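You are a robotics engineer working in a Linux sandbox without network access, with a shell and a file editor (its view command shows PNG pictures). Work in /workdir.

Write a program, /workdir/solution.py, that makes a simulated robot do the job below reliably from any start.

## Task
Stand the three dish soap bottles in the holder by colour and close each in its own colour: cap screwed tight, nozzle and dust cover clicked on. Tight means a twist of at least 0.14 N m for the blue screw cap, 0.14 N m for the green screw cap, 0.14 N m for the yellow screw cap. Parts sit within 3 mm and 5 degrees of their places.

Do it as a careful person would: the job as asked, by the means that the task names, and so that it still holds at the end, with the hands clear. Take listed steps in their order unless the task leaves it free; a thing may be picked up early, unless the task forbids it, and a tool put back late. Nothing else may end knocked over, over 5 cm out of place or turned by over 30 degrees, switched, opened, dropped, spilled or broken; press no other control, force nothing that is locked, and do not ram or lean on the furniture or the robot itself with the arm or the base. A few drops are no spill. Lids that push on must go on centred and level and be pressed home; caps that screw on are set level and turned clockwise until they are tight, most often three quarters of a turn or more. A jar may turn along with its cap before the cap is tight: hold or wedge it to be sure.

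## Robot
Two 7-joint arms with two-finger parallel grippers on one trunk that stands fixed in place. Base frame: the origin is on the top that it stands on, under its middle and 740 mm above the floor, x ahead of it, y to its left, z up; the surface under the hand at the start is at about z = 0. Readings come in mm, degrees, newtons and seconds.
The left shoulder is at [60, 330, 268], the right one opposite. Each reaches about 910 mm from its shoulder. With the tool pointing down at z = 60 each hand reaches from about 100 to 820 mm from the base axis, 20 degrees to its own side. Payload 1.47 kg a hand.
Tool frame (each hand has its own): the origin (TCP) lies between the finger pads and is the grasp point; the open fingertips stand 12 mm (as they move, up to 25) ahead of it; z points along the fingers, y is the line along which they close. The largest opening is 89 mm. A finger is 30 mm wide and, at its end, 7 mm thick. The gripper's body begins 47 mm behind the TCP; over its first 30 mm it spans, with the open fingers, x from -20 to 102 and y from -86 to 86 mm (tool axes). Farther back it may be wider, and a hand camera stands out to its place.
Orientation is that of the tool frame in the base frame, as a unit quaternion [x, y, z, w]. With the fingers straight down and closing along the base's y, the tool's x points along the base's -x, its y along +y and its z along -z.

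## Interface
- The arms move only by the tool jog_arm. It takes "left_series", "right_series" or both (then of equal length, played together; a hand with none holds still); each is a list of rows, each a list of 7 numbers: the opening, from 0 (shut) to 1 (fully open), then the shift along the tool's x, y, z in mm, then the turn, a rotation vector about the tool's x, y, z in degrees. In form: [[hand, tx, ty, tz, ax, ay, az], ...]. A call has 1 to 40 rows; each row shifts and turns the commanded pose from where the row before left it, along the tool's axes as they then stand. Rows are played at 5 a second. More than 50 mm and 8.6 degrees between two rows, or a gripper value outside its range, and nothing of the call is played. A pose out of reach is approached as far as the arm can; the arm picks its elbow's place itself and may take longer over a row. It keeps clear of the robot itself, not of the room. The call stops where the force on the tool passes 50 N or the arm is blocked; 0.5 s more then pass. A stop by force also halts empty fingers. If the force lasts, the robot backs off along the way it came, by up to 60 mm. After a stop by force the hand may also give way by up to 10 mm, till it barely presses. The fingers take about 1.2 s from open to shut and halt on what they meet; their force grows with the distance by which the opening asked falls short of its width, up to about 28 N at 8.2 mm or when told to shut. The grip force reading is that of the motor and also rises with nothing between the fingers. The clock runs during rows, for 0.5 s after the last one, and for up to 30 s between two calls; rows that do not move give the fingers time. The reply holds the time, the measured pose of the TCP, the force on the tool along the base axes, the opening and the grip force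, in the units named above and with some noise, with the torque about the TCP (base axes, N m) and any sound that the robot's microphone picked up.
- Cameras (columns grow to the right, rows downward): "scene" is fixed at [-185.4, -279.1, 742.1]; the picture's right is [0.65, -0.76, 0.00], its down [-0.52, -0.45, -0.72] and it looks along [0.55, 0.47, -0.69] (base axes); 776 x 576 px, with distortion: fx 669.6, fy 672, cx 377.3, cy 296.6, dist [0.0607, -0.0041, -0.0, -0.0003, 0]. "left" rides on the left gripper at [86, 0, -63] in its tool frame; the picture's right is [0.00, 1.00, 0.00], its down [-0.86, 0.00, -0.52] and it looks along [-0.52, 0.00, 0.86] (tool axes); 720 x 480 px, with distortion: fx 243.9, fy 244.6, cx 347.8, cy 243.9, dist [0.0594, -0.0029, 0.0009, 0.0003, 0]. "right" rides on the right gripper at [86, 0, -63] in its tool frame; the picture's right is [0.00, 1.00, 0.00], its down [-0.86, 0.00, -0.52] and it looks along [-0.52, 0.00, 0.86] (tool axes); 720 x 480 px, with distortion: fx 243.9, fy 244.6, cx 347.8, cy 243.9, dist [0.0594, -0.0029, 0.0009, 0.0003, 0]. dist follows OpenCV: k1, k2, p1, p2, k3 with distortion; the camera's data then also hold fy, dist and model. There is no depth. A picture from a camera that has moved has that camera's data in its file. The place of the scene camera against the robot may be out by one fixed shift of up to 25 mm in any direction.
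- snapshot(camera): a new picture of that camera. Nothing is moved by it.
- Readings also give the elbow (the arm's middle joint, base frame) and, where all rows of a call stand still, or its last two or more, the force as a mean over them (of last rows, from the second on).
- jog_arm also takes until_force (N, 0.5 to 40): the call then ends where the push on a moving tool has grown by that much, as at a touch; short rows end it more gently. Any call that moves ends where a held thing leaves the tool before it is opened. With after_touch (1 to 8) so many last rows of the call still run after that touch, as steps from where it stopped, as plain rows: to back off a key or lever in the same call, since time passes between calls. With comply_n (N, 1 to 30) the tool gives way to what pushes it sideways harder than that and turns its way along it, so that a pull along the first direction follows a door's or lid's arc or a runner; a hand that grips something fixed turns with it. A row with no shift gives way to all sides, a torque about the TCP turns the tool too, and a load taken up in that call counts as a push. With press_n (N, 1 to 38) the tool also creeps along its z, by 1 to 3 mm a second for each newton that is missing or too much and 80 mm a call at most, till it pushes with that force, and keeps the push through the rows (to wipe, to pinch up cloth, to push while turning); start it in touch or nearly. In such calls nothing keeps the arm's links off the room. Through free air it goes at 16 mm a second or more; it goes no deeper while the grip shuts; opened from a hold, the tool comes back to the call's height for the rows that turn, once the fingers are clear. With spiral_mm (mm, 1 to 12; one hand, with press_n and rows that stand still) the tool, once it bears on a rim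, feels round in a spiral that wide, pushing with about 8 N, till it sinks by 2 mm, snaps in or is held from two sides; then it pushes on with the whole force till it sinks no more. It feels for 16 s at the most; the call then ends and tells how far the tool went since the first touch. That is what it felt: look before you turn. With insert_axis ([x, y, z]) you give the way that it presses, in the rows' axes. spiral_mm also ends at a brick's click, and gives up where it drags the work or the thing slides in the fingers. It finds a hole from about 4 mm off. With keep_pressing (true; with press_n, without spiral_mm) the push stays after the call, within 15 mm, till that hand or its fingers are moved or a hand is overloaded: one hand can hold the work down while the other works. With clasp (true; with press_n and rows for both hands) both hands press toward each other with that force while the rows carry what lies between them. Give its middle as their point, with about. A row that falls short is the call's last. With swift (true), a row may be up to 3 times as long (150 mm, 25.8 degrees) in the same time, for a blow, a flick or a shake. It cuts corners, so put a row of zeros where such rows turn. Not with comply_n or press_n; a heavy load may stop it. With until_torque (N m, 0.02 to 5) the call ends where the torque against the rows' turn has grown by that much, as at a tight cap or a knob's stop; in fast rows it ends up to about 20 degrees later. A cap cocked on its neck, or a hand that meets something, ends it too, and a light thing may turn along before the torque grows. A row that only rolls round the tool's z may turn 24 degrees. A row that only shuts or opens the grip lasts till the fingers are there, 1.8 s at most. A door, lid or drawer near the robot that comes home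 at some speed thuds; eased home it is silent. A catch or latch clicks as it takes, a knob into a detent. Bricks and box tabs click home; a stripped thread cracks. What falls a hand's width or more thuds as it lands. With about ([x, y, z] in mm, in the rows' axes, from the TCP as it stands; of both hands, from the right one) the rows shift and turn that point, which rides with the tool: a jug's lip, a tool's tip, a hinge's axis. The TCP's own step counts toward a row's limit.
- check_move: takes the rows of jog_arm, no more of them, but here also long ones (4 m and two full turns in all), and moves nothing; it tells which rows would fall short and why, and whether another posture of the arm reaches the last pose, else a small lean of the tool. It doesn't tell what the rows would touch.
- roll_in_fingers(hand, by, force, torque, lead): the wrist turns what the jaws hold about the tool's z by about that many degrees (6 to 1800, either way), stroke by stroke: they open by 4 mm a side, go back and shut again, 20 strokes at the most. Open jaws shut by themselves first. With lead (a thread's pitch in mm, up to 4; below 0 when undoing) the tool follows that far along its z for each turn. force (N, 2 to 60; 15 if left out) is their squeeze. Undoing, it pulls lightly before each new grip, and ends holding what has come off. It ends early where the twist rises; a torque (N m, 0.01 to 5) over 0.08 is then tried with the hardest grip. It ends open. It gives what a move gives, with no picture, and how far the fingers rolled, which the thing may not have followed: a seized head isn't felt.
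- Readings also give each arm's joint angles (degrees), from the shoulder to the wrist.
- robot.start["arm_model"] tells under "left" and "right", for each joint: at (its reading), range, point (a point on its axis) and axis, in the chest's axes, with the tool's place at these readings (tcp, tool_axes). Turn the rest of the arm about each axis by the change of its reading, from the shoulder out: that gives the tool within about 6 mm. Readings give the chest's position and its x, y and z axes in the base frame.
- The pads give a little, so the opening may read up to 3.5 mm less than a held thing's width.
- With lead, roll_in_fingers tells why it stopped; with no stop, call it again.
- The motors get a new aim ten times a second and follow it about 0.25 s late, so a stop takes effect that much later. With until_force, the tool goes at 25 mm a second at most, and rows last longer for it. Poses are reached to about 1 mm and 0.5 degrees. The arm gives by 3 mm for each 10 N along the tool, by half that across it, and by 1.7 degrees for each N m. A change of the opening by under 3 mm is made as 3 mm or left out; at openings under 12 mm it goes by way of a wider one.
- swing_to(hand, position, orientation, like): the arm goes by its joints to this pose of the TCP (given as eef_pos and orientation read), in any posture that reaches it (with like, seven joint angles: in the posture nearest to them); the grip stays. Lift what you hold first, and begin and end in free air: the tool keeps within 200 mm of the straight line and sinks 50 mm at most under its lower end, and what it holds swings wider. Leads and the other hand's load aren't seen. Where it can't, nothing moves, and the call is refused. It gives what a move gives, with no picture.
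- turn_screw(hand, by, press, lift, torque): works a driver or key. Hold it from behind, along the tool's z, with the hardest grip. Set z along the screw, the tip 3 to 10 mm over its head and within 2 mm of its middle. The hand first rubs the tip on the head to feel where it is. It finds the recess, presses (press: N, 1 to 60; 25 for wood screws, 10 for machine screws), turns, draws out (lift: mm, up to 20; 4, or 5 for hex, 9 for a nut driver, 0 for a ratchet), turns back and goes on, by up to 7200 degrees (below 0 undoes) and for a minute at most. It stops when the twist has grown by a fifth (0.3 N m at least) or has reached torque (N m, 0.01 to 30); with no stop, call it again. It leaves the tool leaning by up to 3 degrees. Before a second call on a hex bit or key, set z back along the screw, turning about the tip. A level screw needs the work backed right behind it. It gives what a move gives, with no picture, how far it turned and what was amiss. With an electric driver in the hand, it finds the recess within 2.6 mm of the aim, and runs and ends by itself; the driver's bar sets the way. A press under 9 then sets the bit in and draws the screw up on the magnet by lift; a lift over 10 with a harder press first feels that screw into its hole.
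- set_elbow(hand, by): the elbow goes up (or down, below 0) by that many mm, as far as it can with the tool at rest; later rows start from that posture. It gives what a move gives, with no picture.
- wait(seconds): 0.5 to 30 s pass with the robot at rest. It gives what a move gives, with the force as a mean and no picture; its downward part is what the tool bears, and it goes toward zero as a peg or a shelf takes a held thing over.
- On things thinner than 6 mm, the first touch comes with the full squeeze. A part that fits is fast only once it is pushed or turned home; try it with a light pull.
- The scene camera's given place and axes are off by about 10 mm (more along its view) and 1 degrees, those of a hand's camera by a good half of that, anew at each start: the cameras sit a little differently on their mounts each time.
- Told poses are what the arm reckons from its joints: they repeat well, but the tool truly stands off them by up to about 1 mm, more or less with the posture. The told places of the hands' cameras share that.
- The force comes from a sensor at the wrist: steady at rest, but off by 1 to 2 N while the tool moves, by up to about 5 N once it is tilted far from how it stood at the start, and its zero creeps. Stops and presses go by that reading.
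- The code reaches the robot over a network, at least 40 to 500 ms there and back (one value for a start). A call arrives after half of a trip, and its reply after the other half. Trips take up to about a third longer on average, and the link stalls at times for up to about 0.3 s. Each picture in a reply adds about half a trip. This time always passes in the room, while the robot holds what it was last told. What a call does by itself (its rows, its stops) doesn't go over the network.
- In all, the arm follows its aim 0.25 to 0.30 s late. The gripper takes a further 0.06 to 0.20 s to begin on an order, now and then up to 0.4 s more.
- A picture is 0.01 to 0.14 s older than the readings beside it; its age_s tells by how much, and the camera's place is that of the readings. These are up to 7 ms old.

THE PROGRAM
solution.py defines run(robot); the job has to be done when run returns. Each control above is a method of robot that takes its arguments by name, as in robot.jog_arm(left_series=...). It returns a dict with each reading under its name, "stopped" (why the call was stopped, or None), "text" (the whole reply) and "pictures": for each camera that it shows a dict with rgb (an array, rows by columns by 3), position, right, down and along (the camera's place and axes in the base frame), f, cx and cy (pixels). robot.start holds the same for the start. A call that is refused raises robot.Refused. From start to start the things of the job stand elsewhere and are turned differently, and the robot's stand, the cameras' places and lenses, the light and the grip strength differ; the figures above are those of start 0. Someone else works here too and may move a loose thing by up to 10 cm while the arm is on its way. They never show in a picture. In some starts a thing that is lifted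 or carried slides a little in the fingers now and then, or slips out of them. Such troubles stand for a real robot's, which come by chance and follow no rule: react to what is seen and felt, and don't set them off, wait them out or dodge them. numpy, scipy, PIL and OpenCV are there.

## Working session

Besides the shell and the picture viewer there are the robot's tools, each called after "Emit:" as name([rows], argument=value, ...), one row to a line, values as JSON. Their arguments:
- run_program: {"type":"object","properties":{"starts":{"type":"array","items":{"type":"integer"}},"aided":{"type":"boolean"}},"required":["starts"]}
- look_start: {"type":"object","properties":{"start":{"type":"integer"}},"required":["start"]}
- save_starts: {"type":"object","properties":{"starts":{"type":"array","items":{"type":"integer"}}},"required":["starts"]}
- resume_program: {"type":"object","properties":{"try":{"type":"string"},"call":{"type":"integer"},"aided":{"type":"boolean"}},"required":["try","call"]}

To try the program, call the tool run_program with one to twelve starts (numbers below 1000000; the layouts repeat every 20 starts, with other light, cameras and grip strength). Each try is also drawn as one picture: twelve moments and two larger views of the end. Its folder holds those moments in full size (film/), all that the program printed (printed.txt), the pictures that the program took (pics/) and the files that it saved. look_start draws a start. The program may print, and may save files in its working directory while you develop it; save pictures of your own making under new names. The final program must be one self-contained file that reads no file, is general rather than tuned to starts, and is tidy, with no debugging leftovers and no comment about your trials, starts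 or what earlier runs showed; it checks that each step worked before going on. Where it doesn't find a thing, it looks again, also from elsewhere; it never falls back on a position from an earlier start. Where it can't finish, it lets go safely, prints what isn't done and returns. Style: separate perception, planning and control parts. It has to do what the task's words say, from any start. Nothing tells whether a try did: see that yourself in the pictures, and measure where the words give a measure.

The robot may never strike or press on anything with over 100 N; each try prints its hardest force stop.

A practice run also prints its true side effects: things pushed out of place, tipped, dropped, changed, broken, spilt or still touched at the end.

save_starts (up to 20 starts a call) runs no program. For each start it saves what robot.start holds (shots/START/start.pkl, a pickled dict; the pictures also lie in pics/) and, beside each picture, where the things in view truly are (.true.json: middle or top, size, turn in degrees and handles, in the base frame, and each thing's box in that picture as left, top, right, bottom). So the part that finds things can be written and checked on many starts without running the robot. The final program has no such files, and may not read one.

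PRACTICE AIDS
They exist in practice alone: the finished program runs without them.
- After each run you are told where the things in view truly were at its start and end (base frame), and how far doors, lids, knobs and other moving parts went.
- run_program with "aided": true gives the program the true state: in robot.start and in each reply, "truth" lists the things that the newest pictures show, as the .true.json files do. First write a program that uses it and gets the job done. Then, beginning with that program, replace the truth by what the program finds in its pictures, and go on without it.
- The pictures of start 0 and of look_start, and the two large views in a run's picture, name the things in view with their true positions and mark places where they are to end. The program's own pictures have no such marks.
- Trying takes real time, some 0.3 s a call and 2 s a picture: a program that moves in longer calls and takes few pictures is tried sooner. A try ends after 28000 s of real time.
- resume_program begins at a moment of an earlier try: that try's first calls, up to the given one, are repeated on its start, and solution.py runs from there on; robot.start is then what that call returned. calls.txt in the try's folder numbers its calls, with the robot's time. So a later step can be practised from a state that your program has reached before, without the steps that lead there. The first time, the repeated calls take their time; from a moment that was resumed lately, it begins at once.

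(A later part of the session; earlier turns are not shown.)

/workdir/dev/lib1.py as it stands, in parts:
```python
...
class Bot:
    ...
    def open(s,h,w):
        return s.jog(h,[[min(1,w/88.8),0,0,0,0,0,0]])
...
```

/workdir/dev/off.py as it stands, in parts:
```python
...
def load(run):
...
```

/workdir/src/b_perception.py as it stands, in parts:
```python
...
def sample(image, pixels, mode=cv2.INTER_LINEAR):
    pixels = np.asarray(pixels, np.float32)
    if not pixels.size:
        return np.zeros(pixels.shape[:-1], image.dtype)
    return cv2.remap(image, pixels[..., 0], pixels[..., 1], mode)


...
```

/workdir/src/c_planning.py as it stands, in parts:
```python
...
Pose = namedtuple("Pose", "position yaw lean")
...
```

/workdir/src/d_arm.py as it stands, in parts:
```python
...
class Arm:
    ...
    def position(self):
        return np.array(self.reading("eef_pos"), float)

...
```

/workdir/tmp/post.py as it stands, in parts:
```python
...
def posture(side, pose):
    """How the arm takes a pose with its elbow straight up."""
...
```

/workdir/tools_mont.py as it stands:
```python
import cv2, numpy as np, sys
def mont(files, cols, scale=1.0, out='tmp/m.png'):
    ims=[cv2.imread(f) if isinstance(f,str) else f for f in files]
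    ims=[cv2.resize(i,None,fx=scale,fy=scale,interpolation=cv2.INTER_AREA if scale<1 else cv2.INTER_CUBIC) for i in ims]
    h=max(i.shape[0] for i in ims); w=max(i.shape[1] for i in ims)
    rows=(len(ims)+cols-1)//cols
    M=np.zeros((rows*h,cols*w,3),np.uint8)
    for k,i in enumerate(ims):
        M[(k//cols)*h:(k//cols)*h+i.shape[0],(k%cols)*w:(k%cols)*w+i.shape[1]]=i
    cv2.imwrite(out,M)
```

```bash
cd /workdir && cat src/b_perception.py
```

```text
# ---------------------------------------------------------------------------------------------
# Perception
# ---------------------------------------------------------------------------------------------

HUES = {"wood": (8, 35), "yellow": (33, 70), "green": (90, 165), "blue": (185, 250)}
TINTS = {"wood": (1, 0, -1), "yellow": (0.4, 0.6, -1), "green": (-0.6, 1, -0.4), "blue": (-1, 0, 1)}
BOTTLE_SHOULDER = 92


class Camera:
    """A hand camera: its told place on the tool, and the error of that place once measured."""

    def __init__(self, picture, hand_position, hand_axes):
        position, axes = told_pose(picture)
        self.offset = hand_axes.T @ (position - hand_position)
        self.axes = hand_axes.T @ axes
        self.correct(np.zeros(6))

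    def correct(self, error):
        self.error = np.array(error, float)
        self.twist = Rotation.from_rotvec(error[3:], degrees=True).as_matrix()


def told_pose(picture):
    u, _, vt = np.linalg.svd(np.stack([picture[k] for k in ("right", "down", "along")], 1))
    return np.array(picture["position"], float), u @ vt


def sample(image, pixels, mode=cv2.INTER_LINEAR):
    pixels = np.asarray(pixels, np.float32)
    if not pixels.size:
        return np.zeros(pixels.shape[:-1], image.dtype)
    return cv2.remap(image, pixels[..., 0], pixels[..., 1], mode)


class View:
    """One picture of a hand camera, with the geometry to measure in it."""

    def __init__(self, picture, camera, opening):
        self.rgb, self.camera, self.opening = picture["rgb"], camera, opening
        self.told_position, self.told_axes = told_pose(picture)
        self.tool_axes = self.told_axes @ camera.axes.T
        self.tool_position = self.told_position - self.tool_axes @ camera.offset
        self.focal = np.array([picture["f"], picture.get("fy", picture["f"])])
        self.centre = np.array([picture["cx"], picture["cy"]])
        self.lens = np.array(picture.get("dist", np.zeros(5)), float)
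        self.size = np.array(self.rgb.shape[1::-1])
        self.tint, self.purity, self.mask = map(cache, (self.tint, self.purity, self.mask))

    @property
    def position(self):
        return self.told_position + self.told_axes @ self.camera.error[:3]

    @property
    def axes(self):
        return self.told_axes @ self.camera.twist

    def pinhole(self, points):
        local = (np.asarray(points, float) - self.position) @ self.axes
        return local[..., :2] / np.maximum(local[..., 2:], 1.0)

    def distort(self, flat):
        x, y = flat[..., 0], flat[..., 1]
        k1, k2, p1, p2, k3 = self.lens
        r2 = np.minimum(x * x + y * y, 9.0)
        gain = 1 + r2 * (k1 + r2 * (k2 + r2 * k3))
        return np.stack([x * gain + 2 * p1 * x * y + p2 * (r2 + 2 * x * x),
                         y * gain + 2 * p2 * x * y + p1 * (r2 + 2 * y * y)], -1)

    def project(self, points):
        return self.distort(self.pinhole(points)) * self.focal + self.centre

    def on_level(self, pixels, height):
        """Where the rays through these pixels meet a level plane."""
        wanted = (np.asarray(pixels, float) - self.centre) / self.focal
        flat = wanted.copy()
        for _ in range(12):
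            flat += 0.8 * (wanted - self.distort(flat))
        rays = np.concatenate([flat, np.ones_like(flat[..., :1])], -1) @ self.axes.T
        return self.position + rays * (height - self.position[2]) / np.minimum(rays[..., 2:], -1e-3)

    def shows(self, points, border=4):
        """Which points lie in the picture and not behind the hand."""
        pixels = self.project(points)
        clear = ((pixels > border) & (pixels < self.size - 1 - border)).all(-1)
        eye = (self.position - self.tool_position) @ self.tool_axes
        rays = (points - self.position) @ self.tool_axes + 1e-9
        for ranges in hand_blocks(self.opening):
            low, high = (np.array(ranges, float).T - eye)[:, None] / rays.reshape(-1, 3)
            enter, leave = np.minimum(low, high).max(1), np.maximum(low, high).min(1)
            clear &= ((enter > leave) | (enter > 1) | (leave < 0)).reshape(clear.shape)
        return clear

    @cached_property
    def balanced(self):
        """The picture with its commonest grey, that of the table, scaled to one."""
        image = cv2.GaussianBlur(self.rgb.astype(np.float32), (0, 0), 0.7)
        spots = image[:self.size[1] * 2 // 3:4, ::4].reshape(-1, 3)
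        high, low = spots.max(1), spots.min(1)
        grey = spots[(high - low < 0.3 * high) & (high > 30)]
        return image / np.median(grey if len(grey) else spots + 1, 0)

    @cached_property
    def hsv(self):
        return cv2.split(cv2.cvtColor(self.balanced, cv2.COLOR_RGB2HSV))

    def tint(self, colour):
        return self.balanced @ np.array(TINTS[colour], np.float32)

    def purity(self, colour):
        """The saturation where the hue is about that colour's, and zero elsewhere."""
        hue, saturation, value = self.hsv
        low, high = HUES[colour]
        return saturation * value / (value + 0.1) * ((hue > low) & (hue < high))

    def mask(self, colour):
        return (self.purity(colour) > 0.27).astype(np.uint8)


def outline(view, thing):
    """Points on a thing's silhouette (in its own frame), their pixels and outward normals."""
    pieces = thing.pieces()
    flats = [(view.pinhole(piece) * view.focal).astype(np.float32) for piece in pieces]
    hulls = [cv2.convexHull(flat, returnPoints=False)[:, 0] for flat in flats]
    points, tangents = [], []
    for k, (corners, flat, hull) in enumerate(zip(SHAPES[thing.kind], flats, hulls)):
        following = np.roll(hull, -1)
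        run = np.r_[0, np.cumsum(np.linalg.norm(flat[following] - flat[hull], axis=1))]
        count = int(np.clip(run[-1] / 2, 24, 300))
        at = (np.arange(count) + 0.5) * run[-1] / count
        edge = np.clip(np.searchsorted(run, at) - 1, 0, len(hull) - 1)
        share = ((at - run[edge]) / np.maximum(run[edge + 1] - run[edge], 1e-9))[:, None]
        a, b = hull[edge], following[edge]
        spots = flat[a] + (flat[b] - flat[a]) * share
        outside = np.ones(count, bool)
        for m in set(range(len(pieces))) - {k}:
            polygon = flats[m][hulls[m]]
            normals = right_normals(np.roll(polygon, -1, 0) - polygon)
            beyond = (spots @ normals.T - (polygon * normals).sum(1)).max(1)
            outside &= beyond > (-0.01 if k < m else 0.3)
        points.append((corners[a] + (corners[b] - corners[a]) * share)[outside])
        tangents.append((corners[b] - corners[a])[outside])
    points, tangents = np.concatenate(points), np.concatenate(tangents)
    vivid = points[:, 2] < BOTTLE_SHOULDER
    points, tangents = points[vivid], tangents[vivid]
    pixels = view.project(thing.place(points))
    return points, pixels, right_normals(view.project(thing.place(points + tangents / 1e3)) - pixels)


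def right_normals(steps):
    lengths = np.maximum(np.linalg.norm(steps, axis=1, keepdims=True), 1e-12)
    return steps[:, ::-1] * [1, -1] / lengths


def colour_edges(view, colour, pixels, normals, reach):
    """How far along each normal the colour ends, and whether it does so within reach."""
    steps = np.arange(-reach - 3.5, reach + 3.6, 0.5)
    lines = pixels[:, None] + normals[:, None] * steps[:, None]
    tint, purity = sample(view.tint(colour), lines), sample(view.purity(colour), lines)
    drop = tint[:, :-4] + tint[:, 1:-3] - tint[:, 3:-1] - tint[:, 4:]
    before, here, after = drop[:, 3:-5], drop[:, 4:-4], drop[:, 5:-3]
    inner, outer = np.maximum(purity[:, :-12], purity[:, 2:-10]), purity[:, 12:]
    valid = (inner > 0.17) & (outer < 0.62 * inner) & (here >= np.maximum(before, after))
    steps = steps[6:-6]
    best = np.arange(len(pixels)), np.argmax(here * valid * (1 - np.abs(steps) / (2 * reach + 4)), 1)
    before, here, after = before[best], here[best], after[best]
    shift = steps[best[1]] + 0.25 * (before - after) / np.minimum(before - 2 * here + after, -1e-6)
    return shift, valid[best] & (here > 0.05)


def fit_outline(views, thing, guess, spread, apply, reaches):
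    """Adjusts the values that apply() sets until the thing's outline lies on its colour edges."""
    values = guess = np.array(guess, float)
    for reach in reaches:
        apply(values)
        targets = []
        for view in views:
            points, pixels, normals = outline(view, thing)
            shift, found = colour_edges(view, thing.colour, pixels, normals, reach)
            found &= view.shows(thing.place(points))
            targets.append((view, points[found], normals[found],
                            ((pixels * normals).sum(1) + shift)[found]))

        def misfit(trial):
            apply(trial)
            gaps = [(view.project(thing.place(points)) * normals).sum(1) - edge
                    for view, points, normals, edge in targets]
            return np.concatenate(gaps + [(trial - guess) / spread])

        values = least_squares(misfit, values, loss="cauchy", f_scale=max(0.4, reach / 4),
                               x_scale="jac", max_nfev=8).x
    apply(values)


def agreement(view, thing):
    """The share of the thing's outline that is in sight, and of that the share on a colour edge."""
    points, pixels, normals = outline(view, thing)
    in_sight = view.shows(thing.place(points))
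    shift, found = colour_edges(view, thing.colour, pixels, normals, 3)
    matches = found & in_sight & (np.abs(shift) < (2.5 if thing.kind == "bottle" else 1.3))
    return in_sight.sum() / max(len(points), 1), matches.sum() / max(in_sight.sum(), 1)


def find_holder(view):
    """A rough pose of the holder, from matching its top face in a picture seen from above."""
    cell = 2.5
    xs, ys = np.arange(100, 700, cell), np.arange(-400, 400, cell)
    wood = view.tint("wood") * view.mask("wood")
    u, v = np.meshgrid(*[np.arange(-60, 61) * cell] * 2, indexing="ij")
    best = (0.0, None)
    for height in (20, 40, 60):
        top = sample(wood, view.project(block(xs, ys, [height]).reshape(len(xs), len(ys), 3)))
        for yaw in range(-90, 90, 3):
            cos, sin = np.cos(np.radians(yaw)), np.sin(np.radians(yaw))
            across, along = np.abs(u * cos + v * sin), np.abs(v * cos - u * sin)
            face = (across < 30) & (along < 125)
            pockets = (across < 20) & (along < 120) & (np.abs(wrap(along, 84.0)) < 30)
            pattern = (face - 0.75 * pockets).astype(np.float32)
            scores = cv2.matchTemplate(top, pattern, cv2.TM_CCOEFF_NORMED)
            scores *= cv2.boxFilter(top, -1, (21, 21))[60:-60, 60:-60] > 0.05
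            _, score, _, (j, i) = cv2.minMaxLoc(scores)
            if score > best[0]:
                best = (score, Thing("holder", "wood", (xs[i + 60], ys[j + 60], 0),
                                     turn("z", yaw)))
    return best[1] if best[0] > 0.5 else None


def calibrate(camera, views, holder):
    """Finds the camera's true place on the tool together with the holder's pose."""
    def apply(values):
        holder.position[:2], holder.axes = values[:2], turn("z", values[2])
        camera.correct(values[3:])

    guess = np.r_[holder.position[:2], holder.yaw, camera.error]
    fit_outline(views, holder, guess, [30, 30, 10, 8, 8, 15, 1, 1, 1], apply, (18, 12, 8, 4, 2, 2))
    return np.median([agreement(view, holder)[1] for view in views])


def refine(views, thing, reaches=(6, 3, 2), spread=10.0):
    """Slides a thing level (and turns it, unless it is round) onto its colour edges."""
    start, axes = thing.position.copy(), thing.axes

    def apply(values):
        thing.position = start + [values[0], values[1], 0]
        thing.axes = turn("z", 0 if thing.is_round else values[2]) @ axes

    fit_outline(views, thing, np.zeros(3), [spread, spread, 30], apply, reaches)
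    return thing


def contrast(view, thing):
    """How much more of the thing's colour lies just inside its silhouette than just outside."""
    corners = view.project(np.concatenate(thing.pieces())).astype(np.float32)
    hull = cv2.convexHull(corners)[:, 0]
    if (hull.min(0) < 0).any() or (hull.max(0) > view.size).any():
        return 0.0
    run = np.r_[0, np.cumsum(np.linalg.norm(np.roll(hull, -1, 0) - hull, axis=1))]
    at = np.linspace(0, run[-1], 40, endpoint=False)
    rim = np.stack([np.interp(at, run, np.r_[column, column[0]]) for column in hull.T], 1)
    middle = rim.mean(0)
    inside, outside = sample(view.mask(thing.colour), middle + (rim - middle) * [[[0.7]], [[1.3]]],
                             cv2.INTER_NEAREST).mean(1)
    return inside - outside


def candidates(view, kind, colour):
    """Things of that kind on the table that would be as large as a patch of that colour."""
    middle = np.concatenate(SHAPES[kind])[:, 2].max() * 0.45
    for contour in cv2.findContours(view.mask(colour), cv2.RETR_EXTERNAL, cv2.CHAIN_APPROX_NONE)[0]:
        moments = cv2.moments(cv2.convexHull(contour))
        if moments["m00"] < 20:
            continue
        x, y, _ = view.on_level(np.array([moments["m10"], moments["m01"]]) / moments["m00"], middle)
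        thing = Thing(kind, colour, (x, y, 0))
        corners = view.project(np.concatenate(thing.pieces())).astype(np.float32)
        ratio = moments["m00"] / max(cv2.contourArea(cv2.convexHull(corners)), 1)
        if 0.5 < ratio < 1.7 and np.hypot(x, y) < 800:
            yield thing


def evidence(views, thing):
    """Adds up, over the views, how well the thing's outline is seen."""
    scores = [agreement(view, thing) for view in views]
    return sum(max(0.0, 2 * share - 1) for in_sight, share in scores if in_sight > 0.6)


def find_thing(views, kind, colour):
    """The best match for a thing on the table, as (evidence, thing)."""
    ranked = []
    for view in views:
        for guess in candidates(view, kind, colour):
            if all(np.linalg.norm(guess.position - other.position) > 2 for _, other in ranked):
                for yaw in (0,) if guess.is_round else range(0, 180, 30):
                    thing = Thing(kind, colour, guess.position, turn("z", yaw))
                    ranked.append((sum(max(0, contrast(v, thing)) ** 2 for v in views), thing))
    ranked.sort(key=lambda entry: -entry[0])
    tried = []
    for _, thing in ranked:
        if len(tried) < 3 and all(np.linalg.norm(thing.position - t.position) > 15 for t in tried):
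            tried.append(refine(views, thing, (10, 6, 3, 2) if kind == "bottle" else (3, 2)))
    return max(((evidence(views, thing), thing) for thing in tried), key=lambda entry: entry[0],
               default=(0.0, None))


def read_labels(views, holder):
    """The place of each colour's pocket along the holder, from the labels on its sides."""
    places = POCKET_PITCH * np.array([-1, 0, 1])
    amounts = {}
    for colour, place in product(COLOURS, places):
        amounts[colour, place] = 0.0
        for view, side in product(views, (-30, 30)):
            label = holder.place(block([side], place + np.arange(-24, 25, 2), np.arange(10, 36, 2)))
            if side * (view.position - label[0]) @ holder.axes[:, 0] > 0:
                amounts[colour, place] += sample(view.mask(colour), view.project(label[None])).mean()
    return dict(max((list(zip(COLOURS, order)) for order in permutations(places)),
                    key=lambda pairs: sum(np.sqrt(amounts[pair]) for pair in pairs)))


def not_table(view):
    """Which pixels differ from the bare table, in tone or by an edge."""
    red, green, blue = cv2.split(cv2.GaussianBlur(np.log(view.balanced + 0.02), (0, 0), 1.0))
    tone = np.dstack([(red + green + blue) / 0.8, (red - blue) / 0.06,
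                      (green - (red + blue) / 2) / 0.06])
    u, v = np.meshgrid(np.linspace(-1, 1, view.size[0]), np.linspace(-1, 1, view.size[1]))
    terms = np.dstack([np.ones_like(u), u, v, u * u, u * v, v * v])
    spots = block(np.arange(100, 450, 5), np.arange(-350, 350, 5), [0])
    columns, rows = view.project(spots[view.shows(spots)]).astype(int).T
    known, tones = terms[rows, columns], tone[rows, columns]
    smooth = np.r_[[np.median(tones, 0)], np.zeros((5, 3))]
    for _ in range(4):
        near = np.abs(tones - known @ smooth).max(1) < 1
        smooth = np.linalg.solve(known[near].T @ known[near] + np.diag([1.0] + [20] * 5),
                                 known[near].T @ tones[near])
    edges = cv2.morphologyEx(tone[..., 0], cv2.MORPH_GRADIENT, np.ones((5, 5))) > 0.33
    differs = (edges | (np.abs(tone - terms @ smooth).max(2) > 1)).astype(np.uint8)
    return cv2.morphologyEx(differs, cv2.MORPH_CLOSE, np.ones((9, 9)))


def find_clutter(views, things):
    """Spots of the table that are covered by something other than the given things."""
    spots = block(np.arange(-60, 700, 8), np.arange(-520, 520, 8), [12])
    covered, seen = np.zeros((2, len(spots)))
    for view in views:
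        hidden = np.zeros(view.size[::-1], np.uint8)
        for thing in things:
            hull = cv2.convexHull(view.project(thing.body()).astype(np.int32))
            cv2.fillConvexPoly(hidden, hull, 1)
        pixels = view.project(spots[None])
        hidden = sample(cv2.dilate(hidden, np.ones((13, 13))), pixels, cv2.INTER_NEAREST)[0]
        in_sight = view.shows(spots) & (hidden == 0)
        seen += in_sight
        covered += in_sight & (sample(not_table(view), pixels, cv2.INTER_NEAREST)[0] > 0)
    spots = spots[covered > 0.75 * seen, :2]
    for thing in things:
        body = thing.body()
        shadow = 16 + 0.1 * body[:, 2].max()
        spots = spots[cKDTree(body[:, :2]).query(spots)[0] > shadow]
    return spots[cKDTree(spots).query_ball_point(spots, 17, return_length=True) > 3]


def measure_held(view, held):
    """Fits a held thing's pose in the tool frame: it may have slid or tipped between the pads."""
    thing = held.carried(view.tool_position, view.tool_axes)
    pads = np.array([0, 0, tip_reach(view.opening) - 12])

    def in_hand(values):
        tip = turn("y", values[2])
        return held.carried(pads - tip @ pads + [values[0], values[3], values[1]], tip)

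    found = np.zeros(4)

    def apply(values):
        found[:] = values
        moved = in_hand(values).carried(view.tool_position, view.tool_axes)
        thing.position, thing.axes = moved.position, moved.axes

    fit_outline([view], thing, np.zeros(4), [5, 5, 10, 0.5], apply, (10, 6, 3, 2))
    return found, agreement(view, thing)
```

```bash
cd /workdir && cat tmp/post.py; cat dev/debug.py; cat dev/lay_job.py; cat dev/lying.py; cat dev/near_job.py dev/near.py dev/lg.sh dev/taps.sh dev/off.py; ls runs | tail -50; ls tmp
```

```text
SHOULDERS = {side: np.array([60.0, 330.0 * sign, 268.0]) for side, sign in SIDES.items()}
UPPER_ARM, FOREARM, WRIST_OFFSET, HAND_LENGTH = 297.7, 351.2, 76.0, 247.0
UPPER_ARM_CRANK, FOREARM_CRANK = 10.15, 12.75
Posture = namedtuple("Posture", "joints elbow wrist")
def posture(side, pose):
    """How the arm takes a pose with its elbow straight up."""
    shoulder, axes = SHOULDERS[side], tool_axes(pose.yaw, pose.lean)
    flange = pose.position - HAND_LENGTH * axes[:, 2] - shoulder
    forearm = unit(flange * [1, 1, 0])
    for _ in range(6):
        offset = unit(forearm - forearm @ axes[:, 2] * axes[:, 2])
        wrist = flange - WRIST_OFFSET * offset
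        plane, span = turn("z", bearing(wrist)), np.linalg.norm(wrist)
        pitch = np.degrees(np.arccos(wrist[2] / span))
        back, ahead = (np.degrees(np.arccos(np.clip((a * a + span ** 2 - b * b) / (2 * a * span), -1, 1)))
                       for a, b in ((UPPER_ARM, FOREARM), (FOREARM, UPPER_ARM)))
        frame = plane @ turn("y", pitch + ahead + FOREARM_CRANK)
        forearm = frame[:, 2]
    tool = axes[:, 2] @ frame
    joints = np.array([bearing(wrist), pitch - back - UPPER_ARM_CRANK, 0,
                       back + ahead + UPPER_ARM_CRANK + FOREARM_CRANK, bearing(tool),
                       np.degrees(np.arccos(tool[2])), bearing(offset @ axes)])
    joints[::2] *= -SIDES[side]
    return Posture(joints, shoulder + UPPER_ARM * (plane @ turn("y", pitch - back))[:, 2], shoulder + wrist)


# ------------------------------- development harness -------------------------------
import pickle, time, traceback, builtins
_run = run
_LOG = open("log.txt", "w")
def log(*a):
    builtins.print(*a, file=_LOG); _LOG.flush()
np.set_printoptions(precision=1, suppress=True, linewidth=220)
class _Spy:
    def __init__(s, robot):
        s._r = robot; s.start = robot.start; s.Refused = robot.Refused; s.n = 0; s.last = robot.start; s.truth = {}; s.where = {}
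        if not {"left", "right"} <= set(robot.start.get("pictures") or {}):
            s.start = dict(robot.start); s.start["pictures"] = {c: robot.snapshot(camera=c)["pictures"][c] for c in SIDES}
            s.start.setdefault("arm_model", {c: {"point": [[60.0, 330.0 * SIDES[c], 0]]} for c in SIDES})
        pickle.dump(dict(s.start), open("start.pkl", "wb"))
    def __getattr__(s, name):
        def f(**k):
            r = getattr(s._r, name)(**k); s.n += 1
            if r.get("truth"): s.truth = {t["name"]: t for t in r["truth"]}
            if name == "snapshot":
                c = k["camera"]; pic = dict(r["pictures"][c]); pic.pop("rgb")
                pickle.dump({"pic": pic, "state": {a: b for a, b in s.last.items() if a not in ("pictures", "truth")}, "truth": r.get("truth")}, open(f"snap_{s.n:03d}_{c}.pkl", "wb"))
                log(s.n, "snap", c, [(t["name"], t["centre"], t["tilt"]) for t in r.get("truth") or [] if t["name"] in s.where and t["name"] != "leaflet" and (np.abs(np.subtract(t["centre"], s.where[t["name"]])).max() > 1.5)] or "")
                s.where.update({t["name"]: t["centre"] for t in r.get("truth") or []}); return r
            h = k.get("hand") or ("left" if "left_series" in k else "right")
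            extra = [l.split("; the commanded pose")[0][:300] for l in r["text"].split("\n") if not l.startswith(("left_", "right_", "chest", "t:", "left joints", "right joints"))]
            if name == "check_move":
                log(s.n, "check", h[0], extra); return r
            s.last = r
            R = Rotation.from_quat(r[h + "_orientation"]).as_matrix()
            log(s.n, name[:4], h[0], r["t"], {a: b for a, b in k.items() if "series" not in a and a not in ("hand", "like", "orientation")} or "", r[h + "_eef_pos"], "yaw%.1f" % np.degrees(np.arctan2(-R[0, 1], R[1, 1])), "F", r[h + "_force"], "Tz", r[h + "_torque"][2], "w", r[h + "_gripper_width"], r[h + "_finger_force"], "q", [round(a) for a in r[h + "_joint angles"]], extra or "")
            return r
        return f
SPY = None
def _flat(t): return (t.kind, t.colour, t.position, t.axes)
def save_job(j):
    d = {k: {n: _flat(t) for n, t in getattr(j, k).items()} for k in ("holders", "loose", "fitted")}
    d.update(pockets=j.pockets, clutter=j.clutter, parked=j.parked, errors={s: a.camera.error for s, a in j.arms.items()}, aims={s: tuple(a.aim) for s, a in j.arms.items()})
    pickle.dump(d, open(f"job_{SPY.n:03d}.pkl", "wb"))
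def load_job(robot, path):
    j = Job(robot); d = pickle.load(open(path, "rb"))
    for k in ("holders", "loose", "fitted"): setattr(j, k, {n: Thing(*t) for n, t in d[k].items()})
    j.pockets, j.clutter, j.parked = d["pockets"], d["clutter"], d["parked"]
    for s, a in j.arms.items(): a.camera.correct(d["errors"][s]); a.aim = Pose(*d["aims"][s])
    return j
def run(robot):
    global SPY
    SPY = _Spy(robot); t0 = time.time()
    try: _run(SPY)
    except Exception:
        log(traceback.format_exc()); raise
    finally: log("real time", round(time.time() - t0), "cpu", round(time.process_time()))
def look_round(job,arm,spot):
    top=max([o.body()[:,2].max() for o in job.others() if np.linalg.norm(o.position[:2]-spot[:2])<170]+[0])
    z=max(90,top+50); b=bearing(arm.shoulder,spot)
    job.travel(arm,Pose(np.r_[spot[:2],340],b+180,0)); arm.set_opening(88)
    for d in (0,100,-100):
        y=b+180+d; p=Pose(np.r_[spot[:2],z]+turn('z',y)@[-15,0,0],y,0)
        arm.follow(p); arm.look()
    log("LOOKED",SPY.n,spot)
def forced(job,thing,want):
    global ways_to_take
    old=ways_to_take
    def w(t):
        if t.is_upright:
            pt=np.r_[t.position[:2],min(PARTS[t.kind].grip,80)]
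            ys=range(0,360,15) if t.is_round else t.yaw+np.array([90,270])
            wd=PARTS[t.kind].width if t.is_round else 56
            return [(pinching(pt,y,-30,wd),min(80,wd+20),0) for y in ys]
        return [x for x in old(t) if x[0].lean==-30 and abs(wrap(x[0].yaw-bearing((0,0),t.axes[:,2])))<5]
    ways_to_take=w
    try: return job.pick(thing)
    finally: ways_to_take=old
def run(robot):
    job=Job(robot); job.survey()
    for c in COLOURS: job.install('bottle',c) if c!='yellow' else None
    r=int(job.holders['left'].position[1]>25)
    for k,(kind,colour) in enumerate(list(product(('cover','nozzle','cap'),COLOURS))+[('bottle','yellow')]):
        log("=====",kind,colour); save_job(job)
        try:
            job.recover()
            arm=forced(job,job.locate((kind,colour)),0); job.put_down(arm,lean=60)
            t=job.loose[kind,colour]; log("laid",t.middle,t.axes[:,2]); look_round(job,arm,t.middle)
            if kind in('cover','nozzle') and (k+r)%2:
                tt=SPY.truth[colour+' '+PARTS[kind].name]; t=job.loose[kind,colour]=resting(kind,colour,np.array(tt['centre']),t.axes)
                arm=forced(job,t,0); job.put_down(arm,lean=60)
                t=job.loose[kind,colour]; log("laid",t.middle,t.axes[:,2]); look_round(job,arm,t.middle)
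        except Setback as e: log("SETBACK",e)
    job.recover()
    for side in SIDES:
        for l in LOOKOUTS: job.look_out(side,l)
    log("TRUTH",[(n,t['centre'],t['tilt'],t['yaw']) for n,t in SPY.truth.items()])
exec(open('/workdir/dev/off.py').read())
import re
def cases(run):
    """(kind, colour, truth, [views]) of every look round"""
    st,cams,V,T=load(run); out=[]; cur=None
    for l in open(run+'/log.txt'):
        if l.startswith('calib'):
            cams[l.split()[1]].correct(eval(l[l.rindex('['):]))
        if l.startswith('====='): cur=tuple(l.split()[1:3])
        if l.startswith('LOOKED'):
            n=int(l.split()[1]); vs=sorted([v for s in V for v in V[s] if v.n<=n],key=lambda v:v.n)[-3:]
            t=[v.truth[cur] for v in vs if cur in v.truth]
            if t: out.append((cur[0],cur[1],t[-1],vs))
    return out,V
def crop(v,p,r=28,size=150):
    c=v.project(np.array(p,float)); h=r*244/np.linalg.norm(np.array(p)-v.position)*1.1
    M=np.array([[size/2/h,0,size/2-c[0]*size/2/h],[0,size/2/h,size/2-c[1]*size/2/h]])
    return cv2.warpAffine(np.ascontiguousarray(v.rgb[...,::-1]),M,(size,size),flags=cv2.INTER_CUBIC)
KN={'dish soap bottle':'bottle','screw cap':'cap','nozzle':'nozzle','dust cover':'cover'}
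def true_things(robot):
    T={}
    for t in robot.start["truth"]:
        c,_,k=t['name'].partition(' ')
        if k in KN: T[KN[k],c]=Thing(KN[k],c,(*t['centre'][:2],0),turn('z',t['yaw']))
    return T
def run(robot):
    job=Job(robot); job.loose=true_things(robot)
    part=int(abs(job.loose['bottle','blue'].position[0]))
    spots=[(60+r*np.cos(np.radians(a)),330+r*np.sin(np.radians(a))) for a in (-115,-100,-85,-70,-55,-40,-25,-10,5) for r in (100,115,135,160,190)]
    spots+=[(60,90),(80,60),(100,0),(90,-60),(60,-120),(30,120)]
    for k,(x,y) in enumerate(spots):
        th=Thing(('cap','cover','nozzle')[k%3],'blue',(x,y,0))
        if min(np.linalg.norm(th.position-o.position) for o in job.loose.values())<45: continue
        log("=====",th.kind,round(x),round(y),round(np.hypot(x-60,y-330)))
        try:
            arm,g=job.approach(th); arm.lower(g.pose.position[2],5,15)
            arm.follow(*job.way_up(arm,230)); log("DONE")
        except Setback as e: log("SETBACK",e)
    for a in job.arms.values(): job.park(a)
import re,sys
for r in sys.argv[1:]:
    print('---',r); line=''
    for l in open(r+'/log.txt'):
        if l.startswith('====='): print(line[:230]); line=l[6:].strip()+': '
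        elif l.startswith('grasp'):
            m=re.search(r"side='(.).*yaw=(?:np.float64\()?([-\d.]+)\)?, lean=([-\d]+).*cost=np.float64\(([\d.]+)",l); line+=' %s%d/%s(%d)'%(m[1].upper(),float(m[2]),m[3],float(m[4]))
        elif ' check ' in l and 'every row' not in l: line+='['+re.search(r"\(row \d+: ([^;]*)",l)[1].replace('the arm would meet the ','').replace(' at its end (1 is at the shoulder)','')[:14]+']'
        elif l.startswith('DONE'): line+=' OK'
        elif l.startswith('SETBACK'): line+=' !!'+l[8:40].strip()
        elif re.match(r'\d+ (jog|swin)',l) and l.rstrip().endswith("']") or l.rstrip().endswith('"]') and ' check ' not in l: line+=' <<'+l.split()[0]+l[l.rindex(' ['):].strip()[-110:]+'>>'
    print(line[:230])
#!/bin/bash
# short log: everything but plain calls
grep -vE '^[0-9]+ (jog_|check|snap (left|right) $)' $1/log.txt | sed -e 's/np.float64//g; s/array//g; s/Grasp(side=//; s/position=//; s/  */ /g' -e 's/\([0-9]\.[0-9][0-9]\)[0-9]*/\1/g' | cut -c1-${2:-170}
#!/bin/bash
for r in "$@"; do echo "--- $r"; dev/lg.sh $r 150 | grep -E '^(=====|tap|top|SETBACK|pushed|sag|roll)' | sed -e 's/===== /\n/' | tr '\n' '|' | sed -e 's/||/\n/g; s/tap [a-z]* \[[^]]*\] depth//g; s/top [a-z]* [a-z]*/top/g; s/ off \[[^]]*\]//g; s/[()]//g' | cut -c1-200 | tr '\n' ';' | sed -e 's/bottle /B/g; s/cap /C/g; s/nozzle /N/g; s/cover /D/g; s/blue/b/g; s/green/g/g; s/yellow/y/g; s/pushed/p/g'; echo; done
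import os
os.environ['OMP_NUM_THREADS']='1'; os.environ['OPENBLAS_NUM_THREADS']='1'
import sys; sys.path.insert(0,'/workdir'); sys.path.insert(0,'/workdir/dev')
from util import *
from tools_mont import mont
import time
globals().update({k:v for k,v in ns(*sorted(glob.glob('/workdir/src/[a-d]*.py'))).items() if not k.startswith('__')})
np.set_printoptions(precision=2,suppress=True,linewidth=200)
KN={'dish soap bottle':'bottle','screw cap':'cap','nozzle':'nozzle','dust cover':'cover'}
def truth_of(lst):
    T={}
    for t in lst or []:
        c,_,k=t['name'].partition(' ')
        if k in KN: T[KN[k],c]=t
    return T
def load(run):
    st=pickle.load(open(run+'/start.pkl','rb')); cams={}; V={'left':[],'right':[]}; T=truth_of(st.get('truth'))
    for s in V:
        cams[s]=Camera(st['pictures'][s],np.array(st[s+'_eef_pos']),Rotation.from_quat(st[s+'_orientation']).as_matrix())
    for s in snaps(run):
        if s['cam']=='scene': continue
        v=View(rgb(s),cams[s['cam']],s['state'][s['cam']+'_gripper_width']); v.n=s['n']; v.truth=truth_of(s['truth']); v.side=s['cam']; V[s['cam']].append(v)
        for k,t in v.truth.items(): T.setdefault(k,t)
    return st,cams,V,T
def draw(v,things,scale=1,img=None):
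    im=cv2.resize(np.ascontiguousarray(v.rgb[...,::-1]),None,fx=scale,fy=scale,interpolation=cv2.INTER_CUBIC) if img is None else img
    for t in things:
        pts,px,n=outline(v,t); sh=v.shows(t.place(pts))
        for p in px[sh]: cv2.circle(im,tuple(int(a) for a in np.round((p+0.5)*scale-0.5)),0 if scale<3 else 1,(255,0,255),-1)
    return im
003_start0
004_start4
005_start0
006_start0
007_start0
008_start0
009_start0
010_start0
011_start0
012_start0
012_start1
013_start12
013_start14
013_start17
013_start19
013_start2
013_start3
013_start5
013_start9
014_start0
014_start5
015_start5
016_start1
016_start11
016_start13
016_start17
016_start18
016_start19
016_start2
016_start9
017_start12
017_start18
017_start4
017_start6
017_start7
017_start8
018_start0
018_start10
018_start18
018_start19
018_start3
018_start5
018_start9
019_start3
019_start6
020_start3
021_start3
022_start12
022_start3
022_start6
a.png
b.png
c_start0.png
c_start1.png
c_start12.png
c_start17.png
c_start2.png
m.png
m0.png
m1.png
m2.png
o0
o1
post.py
t.py
```

```bash
cd /workdir && cat dev/util.py && cat > tmp/t.py <<'EOF'
exec(open('/workdir/dev/off.py').read())
def bearing(vector): return np.degrees(np.arctan2(vector[1], vector[0]))
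exec(open('/workdir/tmp/post.py').read())
import re
errs=[]
for run in sorted(glob.glob('runs/022_*')+glob.glob('runs/018_*')):
    for f in sorted(glob.glob(run+'/snap_*.pkl')):
        s=pickle.load(open(f,'rb')); side=f[:-4].split('_')[-1]; st=s['state']
        if side=='scene': continue
        R=Rotation.from_quat(st[side+'_orientation']).as_matrix()
        p=Pose(np.array(st[side+'_eef_pos']),np.degrees(np.arctan2(-R[0,1],R[1,1])),np.degrees(np.arctan2(R[2,0],-R[2,2])))
        P=posture(side,p); q=np.array(st[side+'_joint angles'])
        errs.append((side,p,P.joints,q,np.array(st[side+'_elbow'])-P.elbow))
print(len(errs))
import random
random.seed(0)
for e in random.sample([e for e in errs if abs(e[1].lean)>10],25)+random.sample(errs,15):
    print(e[0][0],e[1].position.round(),round(e[1].yaw),round(e[1].lean),e[2].round(),e[3].round(),e[4].round())
EOF
python3 tmp/t.py
```

```text
import pickle, glob, os, cv2, numpy as np, re, json
def ns(*files):
    g={}
    for f in files: exec(compile(open(f).read(),f,'exec'),g)
    return g
def snaps(run,cam='*'):
    out=[]
    for f in sorted(glob.glob(f'{run}/snap_*_{cam}.pkl')):
        s=pickle.load(open(f,'rb')); n,c=re.search(r'snap_(\d+)_(\w+)\.pkl',f).groups(); s['n']=int(n); s['cam']=c; out.append(s)
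    pics={c:sorted(p for p in glob.glob(f'{run}/pics/*_{c}.png') if not os.path.basename(p).startswith('000')) for c in ('left','right','scene')}
    for c in pics:
        for s,p in zip([s for s in out if s['cam']==c],sorted(pics[c],key=lambda p:int(os.path.basename(p).split('_')[0]))): s['file']=p
    return out
def rgb(s):
    p=dict(s['pic']); p['rgb']=cv2.imread(s['file'])[...,::-1].copy(); return p
702
r [ 231. -260.   67.] -75 -30 [ 49. -27.   0. 173. -30.  56.  34.] [ 43. -27.   7. 173. -27.  54. -37.] [-12.  10.  -1.]
r [ 240. -167.   32.] -120 -30 [ 47.   4.   0. 149.  -8.  56.   7.] [ 24.   5.  23. 149. -10.  56.  -5.] [ 8. -7. -0.]
r [ 268. -211.   32.] 150 -30 [ 15.  -1.   0. 157.  27.  50. -22.] [ 29.  -1. -14. 157.  27.  50.  22.] [ 0. -2. -0.]
r [173. 300.  32.] 140 -20 [ 75.  42.   0.  93.  29.  40. -94.] [ 62.  43.  16.  94.  13.  36. 103.] [ 38. -11.  -3.]
l [ 236. -143.   32.] -15 -30 [ 75.  22.  -0. 128. -63.  29.  63.] [ 60.  23.  16. 127. -70.  34. -60.] [27.  6. -2.]
l [359. 331.  32.] -45 -30 [ -5.  -8.  -0. 167.  89.  22. -45.] [  3.  -8.  -8. 167.  88.  21.  46.] [-0.  6. -0.]
l [226. -49.  32.] 90 -30 [ 71.  29.  -0. 112. -10.  68.  13.] [ 71.  29.   1. 112. -10.  68. -12.] [ 1.  0. -0.]
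r [ 232. -259.   32.] -75 -30 [ 46. -16.   0. 173. -37.  46.  28.] [ 39. -17.   8. 174. -34.  45. -30.] [-9.  7.  0.]
l [491. 304.  89.] 166 -30 [  6.  27.  -0. 104.  -4.  79.   6.] [  9.  27.  -4. 104.  -2.  79.  -8.] [-1. -8. -1.]
l [227. -49.  67.] 90 -30 [ 71.  25.  -0. 112. -10.  72.  13.] [ 71.  25.   0. 112. -10.  72. -13.] [ 1. -0. -0.]
r [249.  77.  32.] 0 -30 [ 73.  16.   0. 136. -60.  34.  54.] [ 55.  17.  19. 135. -65.  38. -51.] [26. -7. -2.]
l [260. 123.  33.] 75 -30 [ 59.   6.  -0. 148. -27.  51.  24.] [ 39.   6.  20. 148. -30.  52. -22.] [ 9.  5. -0.]
l [203.  37.  32.] 105 -30 [ 67.  17.  -0. 131.  -5.  62.   5.] [ 55.  17.  12. 131.  -8.  62.  -2.] [16.  7. -0.]
l [358. 330.  86.] -45 -30 [ -7. -25.  -0. 172.  62.  27. -72.] [ -4. -25.  -4. 172.  60.  26.  74.] [-0.  8. -1.]
l [275. 252.  32.] 180 -30 [ 14.   2.  -0. 152.   8.  55.  -7.] [ 40.   2. -26. 152.  10.  55.   6.] [-1. -5.  0.]
l [332. 206.  32.] 165 -30 [ 22.  13.  -0. 137.   4.  60.  -4.] [ 27.  13.  -5. 137.   6.  60.   3.] [-2. -6.  0.]
r [273. -89.  67.] 150 -30 [ 33.   0.   0. 148.  35.  52. -37.] [ 44.   0. -11. 148.  35.  52.  37.] [-0.  0.  0.]
l [217. 105.  32.] 90 -30 [ 64.   7.  -0. 145. -15.  56.  14.] [ 44.   8.  20. 145. -18.  56. -12.] [12.  6. -1.]
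l [249. 255.  32.] -120 -30 [  0. -13.  -0. 170.  37.  45. -28.] [  5. -13.  -5. 170.  36.  45.  29.] [ 1.  6. -0.]
l [ 236. -143.   32.] -15 -30 [ 75.  22.  -0. 128. -63.  29.  63.] [ 60.  23.  16. 127. -70.  34. -60.] [27.  7. -2.]
r [276. 168.  32.] 0 -30 [ 74.  29.   0. 116. -51.  38.  63.] [ 84.  29. -11. 117. -45.  35. -67.] [-22.   6.  -1.]
r [311. 159.  32.] 0 -30 [ 70.  29.   0. 116. -53.  36.  66.] [ 88.  30. -19. 118. -41.  30. -73.] [-40.  13.  -3.]
l [275. 252.  32.] 180 -30 [ 14.   2.  -0. 152.   8.  55.  -7.] [ 40.   2. -26. 152.  10.  55.   6.] [-1. -5.  0.]
l [491. 304.  89.] 166 -30 [  6.  27.  -0. 104.  -4.  79.   6.] [  9.  27.  -4. 104.  -2.  79.  -8.] [-1. -8.  0.]
r [185.  28.  66.] -15 -30 [ 84.   5.   0. 143. -43.  46.  47.] [ 60.   6.  24. 142. -46.  48. -45.] [12. -1. -0.]
l [340. 112. 165.] -90 0 [  38.  -18.   -0.  146.   -0.   52. -128.] [ 12. -19.  25. 146.  10.  53. 120.] [-24. -34.  -2.]
r [ 229. -110.  340.] 180 0 [ 52. -39.   0. 132.   0.  87. -52.] [ 50. -39.   2. 132.   1.  87.  51.] [-7.  5. -0.]
l [338.  55. 164.] -90 0 [  45.  -10.   -0.  139.    0.   51. -135.] [ 30. -11.  14. 139.   4.  51. 132.] [ -9. -10.  -1.]
r [252. 172.  32.] 30 -30 [ 70.  25.   0. 125. -71.  20.  71.] [ 75.  25.  -5. 125. -70.  18. -74.] [-8.  3.  1.]
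r [ 275. -224.   90.] 110 0 [ 26. -35.   0. 172.   0.  42. -96.] [  8. -36.  22. 172.  19.  44.  83.] [-25.  55.  -6.]
r [341.  50. 197.] -90 0 [ 54.   2.   0. 119.   0.  58.  37.] [ 54.   2.  -0. 119.   0.  58. -37.] [ 1. -0.  0.]
l [300.  90. 340.] 0 0 [ 45. -27.  -0. 124.   0.  83. 135.] [  46.  -27.   -1.  124.   -0.   83. -135.] [ 1.  2. -0.]
r [250.   5. 190.] 0 0 [ 61. -14.   0. 138.  -0.  56. 119.] [  50.  -14.   10.  138.    3.   56. -122.] [-11.   7.  -0.]
l [255.  78.  75.] 20 0 [ 52. -12.  -0. 159.  -0.  33. 108.] [  52.  -12.   -0.  158.   -0.   34. -108.] [ 1. -1.  1.]
r [ 361. -172.  188.] -99 0 [ 28. -23.   0. 146.   0.  57.  54.] [ 29. -23.  -1. 146.  -0.  57. -53.] [ 2. -2.  1.]
l [150.  82.  32.] 135 -30 [ 63.   7.  -0. 146.  11.  56. -10.] [ 58.   7.   5. 146.  10.  56.  10.] [3. 1. 1.]
r [342.   5. 165.] -180 0 [ 50.  -2.   0. 130.  -0.  52. -50.] [ 38.  -2.  12. 130.   0.  52.  50.] [-1.  1. -0.]
r [ 282. -202.   90.] -150 0 [ 30. -30.   0. 169.  -0.  40.   0.] [ 28. -30.   2. 170.   1.  40.  -1.] [-3.  4. -1.]
l [203.  37.  32.] 105 -30 [ 67.  17.  -0. 131.  -5.  62.   5.] [ 55.  17.  12. 131.  -8.  62.  -2.] [16.  7. -0.]
l [420. 147. 188.] -65 0 [  27.  -10.   -0.  134.   -0.   56. -143.] [ 23. -10.   4. 134.   1.  56. 142.] [-1. -3.  0.]
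```

```bash
cd /workdir && python3 - <<'EOF'
import pickle,glob,numpy as np
for f in sorted(glob.glob('shots/*/start.pkl'))[:20]:
    s=pickle.load(open(f,'rb')); m=s['arm_model']
    print(f, m['left']['point'][:2], m['right']['point'][:2], s['chest position'] if 'chest position' in s else '')
print(m['left']); print(m['right']['range'])
EOF
```

```text
shots/0/start.pkl [[60.0, 330.0, 0.0], [60.0, 330.0, 0.0]] [[60.0, -330.0, 0.0], [60.0, -330.0, 0.0]] [-0.0, -0.1, 268.1]
shots/1/start.pkl [[60.0, 330.0, 0.0], [60.0, 330.0, 0.0]] [[60.0, -330.0, 0.0], [60.0, -330.0, 0.0]] [-0.1, -0.0, 268.1]
shots/10/start.pkl [[60.0, 330.0, 0.0], [60.0, 330.0, 0.0]] [[60.0, -330.0, 0.0], [60.0, -330.0, 0.0]] [-0.2, -0.1, 267.9]
shots/11/start.pkl [[60.0, 330.0, 0.0], [60.0, 330.0, 0.0]] [[60.0, -330.0, 0.0], [60.0, -330.0, 0.0]] [-0.1, -0.0, 268.1]
shots/12/start.pkl [[60.0, 330.0, 0.0], [60.0, 330.0, 0.0]] [[60.0, -330.0, 0.0], [60.0, -330.0, 0.0]] [-0.0, -0.0, 268.0]
shots/13/start.pkl [[60.0, 330.0, 0.0], [60.0, 330.0, 0.0]] [[60.0, -330.0, 0.0], [60.0, -330.0, 0.0]] [0.0, 0.0, 267.9]
shots/14/start.pkl [[60.0, 330.0, 0.0], [60.0, 330.0, 0.0]] [[60.0, -330.0, 0.0], [60.0, -330.0, 0.0]] [0.0, 0.1, 267.9]
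shots/15/start.pkl [[60.0, 330.0, 0.0], [60.0, 330.0, 0.0]] [[60.0, -330.0, 0.0], [60.0, -330.0, 0.0]] [0.0, -0.1, 268.0]
shots/16/start.pkl [[60.0, 330.0, 0.0], [60.0, 330.0, 0.0]] [[60.0, -330.0, 0.0], [60.0, -330.0, 0.0]] [0.1, -0.1, 268.0]
shots/17/start.pkl [[60.0, 330.0, 0.0], [60.0, 330.0, 0.0]] [[60.0, -330.0, 0.0], [60.0, -330.0, 0.0]] [-0.1, 0.3, 268.0]
shots/18/start.pkl [[60.0, 330.0, 0.0], [60.0, 330.0, 0.0]] [[60.0, -330.0, 0.0], [60.0, -330.0, 0.0]] [-0.0, -0.0, 268.1]
shots/19/start.pkl [[60.0, 330.0, 0.0], [60.0, 330.0, 0.0]] [[60.0, -330.0, 0.0], [60.0, -330.0, 0.0]] [0.0, 0.1, 268.1]
shots/2/start.pkl [[60.0, 330.0, 0.0], [60.0, 330.0, 0.0]] [[60.0, -330.0, 0.0], [60.0, -330.0, 0.0]] [0.1, 0.0, 268.0]
shots/3/start.pkl [[60.0, 330.0, 0.0], [60.0, 330.0, 0.0]] [[60.0, -330.0, 0.0], [60.0, -330.0, 0.0]] [-0.0, -0.1, 267.9]
shots/4/start.pkl [[60.0, 330.0, 0.0], [60.0, 330.0, 0.0]] [[60.0, -330.0, 0.0], [60.0, -330.0, 0.0]] [-0.0, 0.0, 267.9]
shots/5/start.pkl [[60.0, 330.0, 0.0], [60.0, 330.0, 0.0]] [[60.0, -330.0, 0.0], [60.0, -330.0, 0.0]] [-0.1, 0.1, 267.9]
shots/6/start.pkl [[60.0, 330.0, 0.0], [60.0, 330.0, 0.0]] [[60.0, -330.0, 0.0], [60.0, -330.0, 0.0]] [0.1, 0.0, 268.1]
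shots/7/start.pkl [[60.0, 330.0, 0.0], [60.0, 330.0, 0.0]] [[60.0, -330.0, 0.0], [60.0, -330.0, 0.0]] [0.1, 0.0, 267.9]
shots/8/start.pkl [[60.0, 330.0, 0.0], [60.0, 330.0, 0.0]] [[60.0, -330.0, 0.0], [60.0, -330.0, 0.0]] [0.1, -0.2, 268.1]
shots/9/start.pkl [[60.0, 330.0, 0.0], [60.0, 330.0, 0.0]] [[60.0, -330.0, 0.0], [60.0, -330.0, 0.0]] [-0.2, -0.2, 268.1]
{'at': [-33.58, -15.84, -17.47, 122.22, -4.91, 73.0, 131.08], 'range': [[-175.0, 175.0], [-116.0, 118.0], [-175.0, 175.0], [-3.0, 181.0], [-175.0, 175.0], [-95.0, 178.0], [-175.0, 175.0]], 'point': [[60.0, 330.0, 0.0], [60.0, 330.0, 0.0], [-6.6, 285.8, 281.9], [24.8, 325.6, 295.6], [249.6, 594.0, 269.2], [249.6, 594.0, 269.2], [299.5, 651.4, 172.1]], 'axis': [[0.0, 0.0, -1.0], [-0.553, 0.8332, 0.0], [0.2274, 0.1509, -0.962], [-0.7681, 0.635, -0.0819], [-0.6276, -0.7214, 0.2927], [-0.7545, 0.6564, -0.0001], [0.0002, 0.0003, 1.0]], 'slides': [False, False, False, False, False, False, False], 'tcp': [299.4, 651.3, 22.3], 'tool_axes': [[-1.0, -0.0011, 0.0002], [-0.0011, 1.0, -0.0003], [-0.0002, -0.0003, -1.0]]}
[[-175.0, 175.0], [-116.0, 118.0], [-175.0, 175.0], [-3.0, 181.0], [-175.0, 175.0], [-95.0, 178.0], [-175.0, 175.0]]
```

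```bash
cd /workdir && cp -r src tmp/src_before_posture && python3 - <<'EOF'
import pickle,glob,numpy as np
# did the holder ever move?
for run in sorted(glob.glob('runs/01[2-8]_*')):
    P=[]
    for f in sorted(glob.glob(run+'/snap_*.pkl')):
        s=pickle.load(open(f,'rb'))
        for t in s['truth'] or []:
            if 'holder' in t['name']: P.append(t['centre']+[t['yaw']])
    if P: print(run,len(P),np.ptp(np.array(P),axis=0).round(1))
print([t for t in s['truth']][:4])
EOF
cat runs/018_start9/printed.txt | tail -5; ls runs/018_start9 | grep -v snap
```

```text
[{'name': 'blue dish soap bottle', 'centre': [390.0, 136.0, 77.0], 'size': [56.0, 36.0, 138.0], 'yaw': -90.0, 'tilt': 0, 'foot_top_z': [8.0, 146.0]}, {'name': 'green dish soap bottle', 'centre': [390.0, 50.0, 77.0], 'size': [56.0, 36.0, 138.0], 'yaw': 90.0, 'tilt': 0, 'foot_top_z': [8.0, 146.0]}, {'name': 'yellow dish soap bottle', 'centre': [390.0, -35.0, 77.0], 'size': [56.0, 36.0, 138.0], 'yaw': 89.0, 'tilt': 0, 'foot_top_z': [8.0, 146.0]}, {'name': 'blue screw cap', 'centre': [390.0, 136.0, 148.0], 'size': [31.0, 31.0, 36.0], 'yaw': 160.0, 'tilt': 0, 'foot_top_z': [130.0, 166.0]}]
blue bottle: it slipped out of the fingers
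calls.txt
film
film.png
log.txt
pics
printed.txt
solution.py
start.pkl
```

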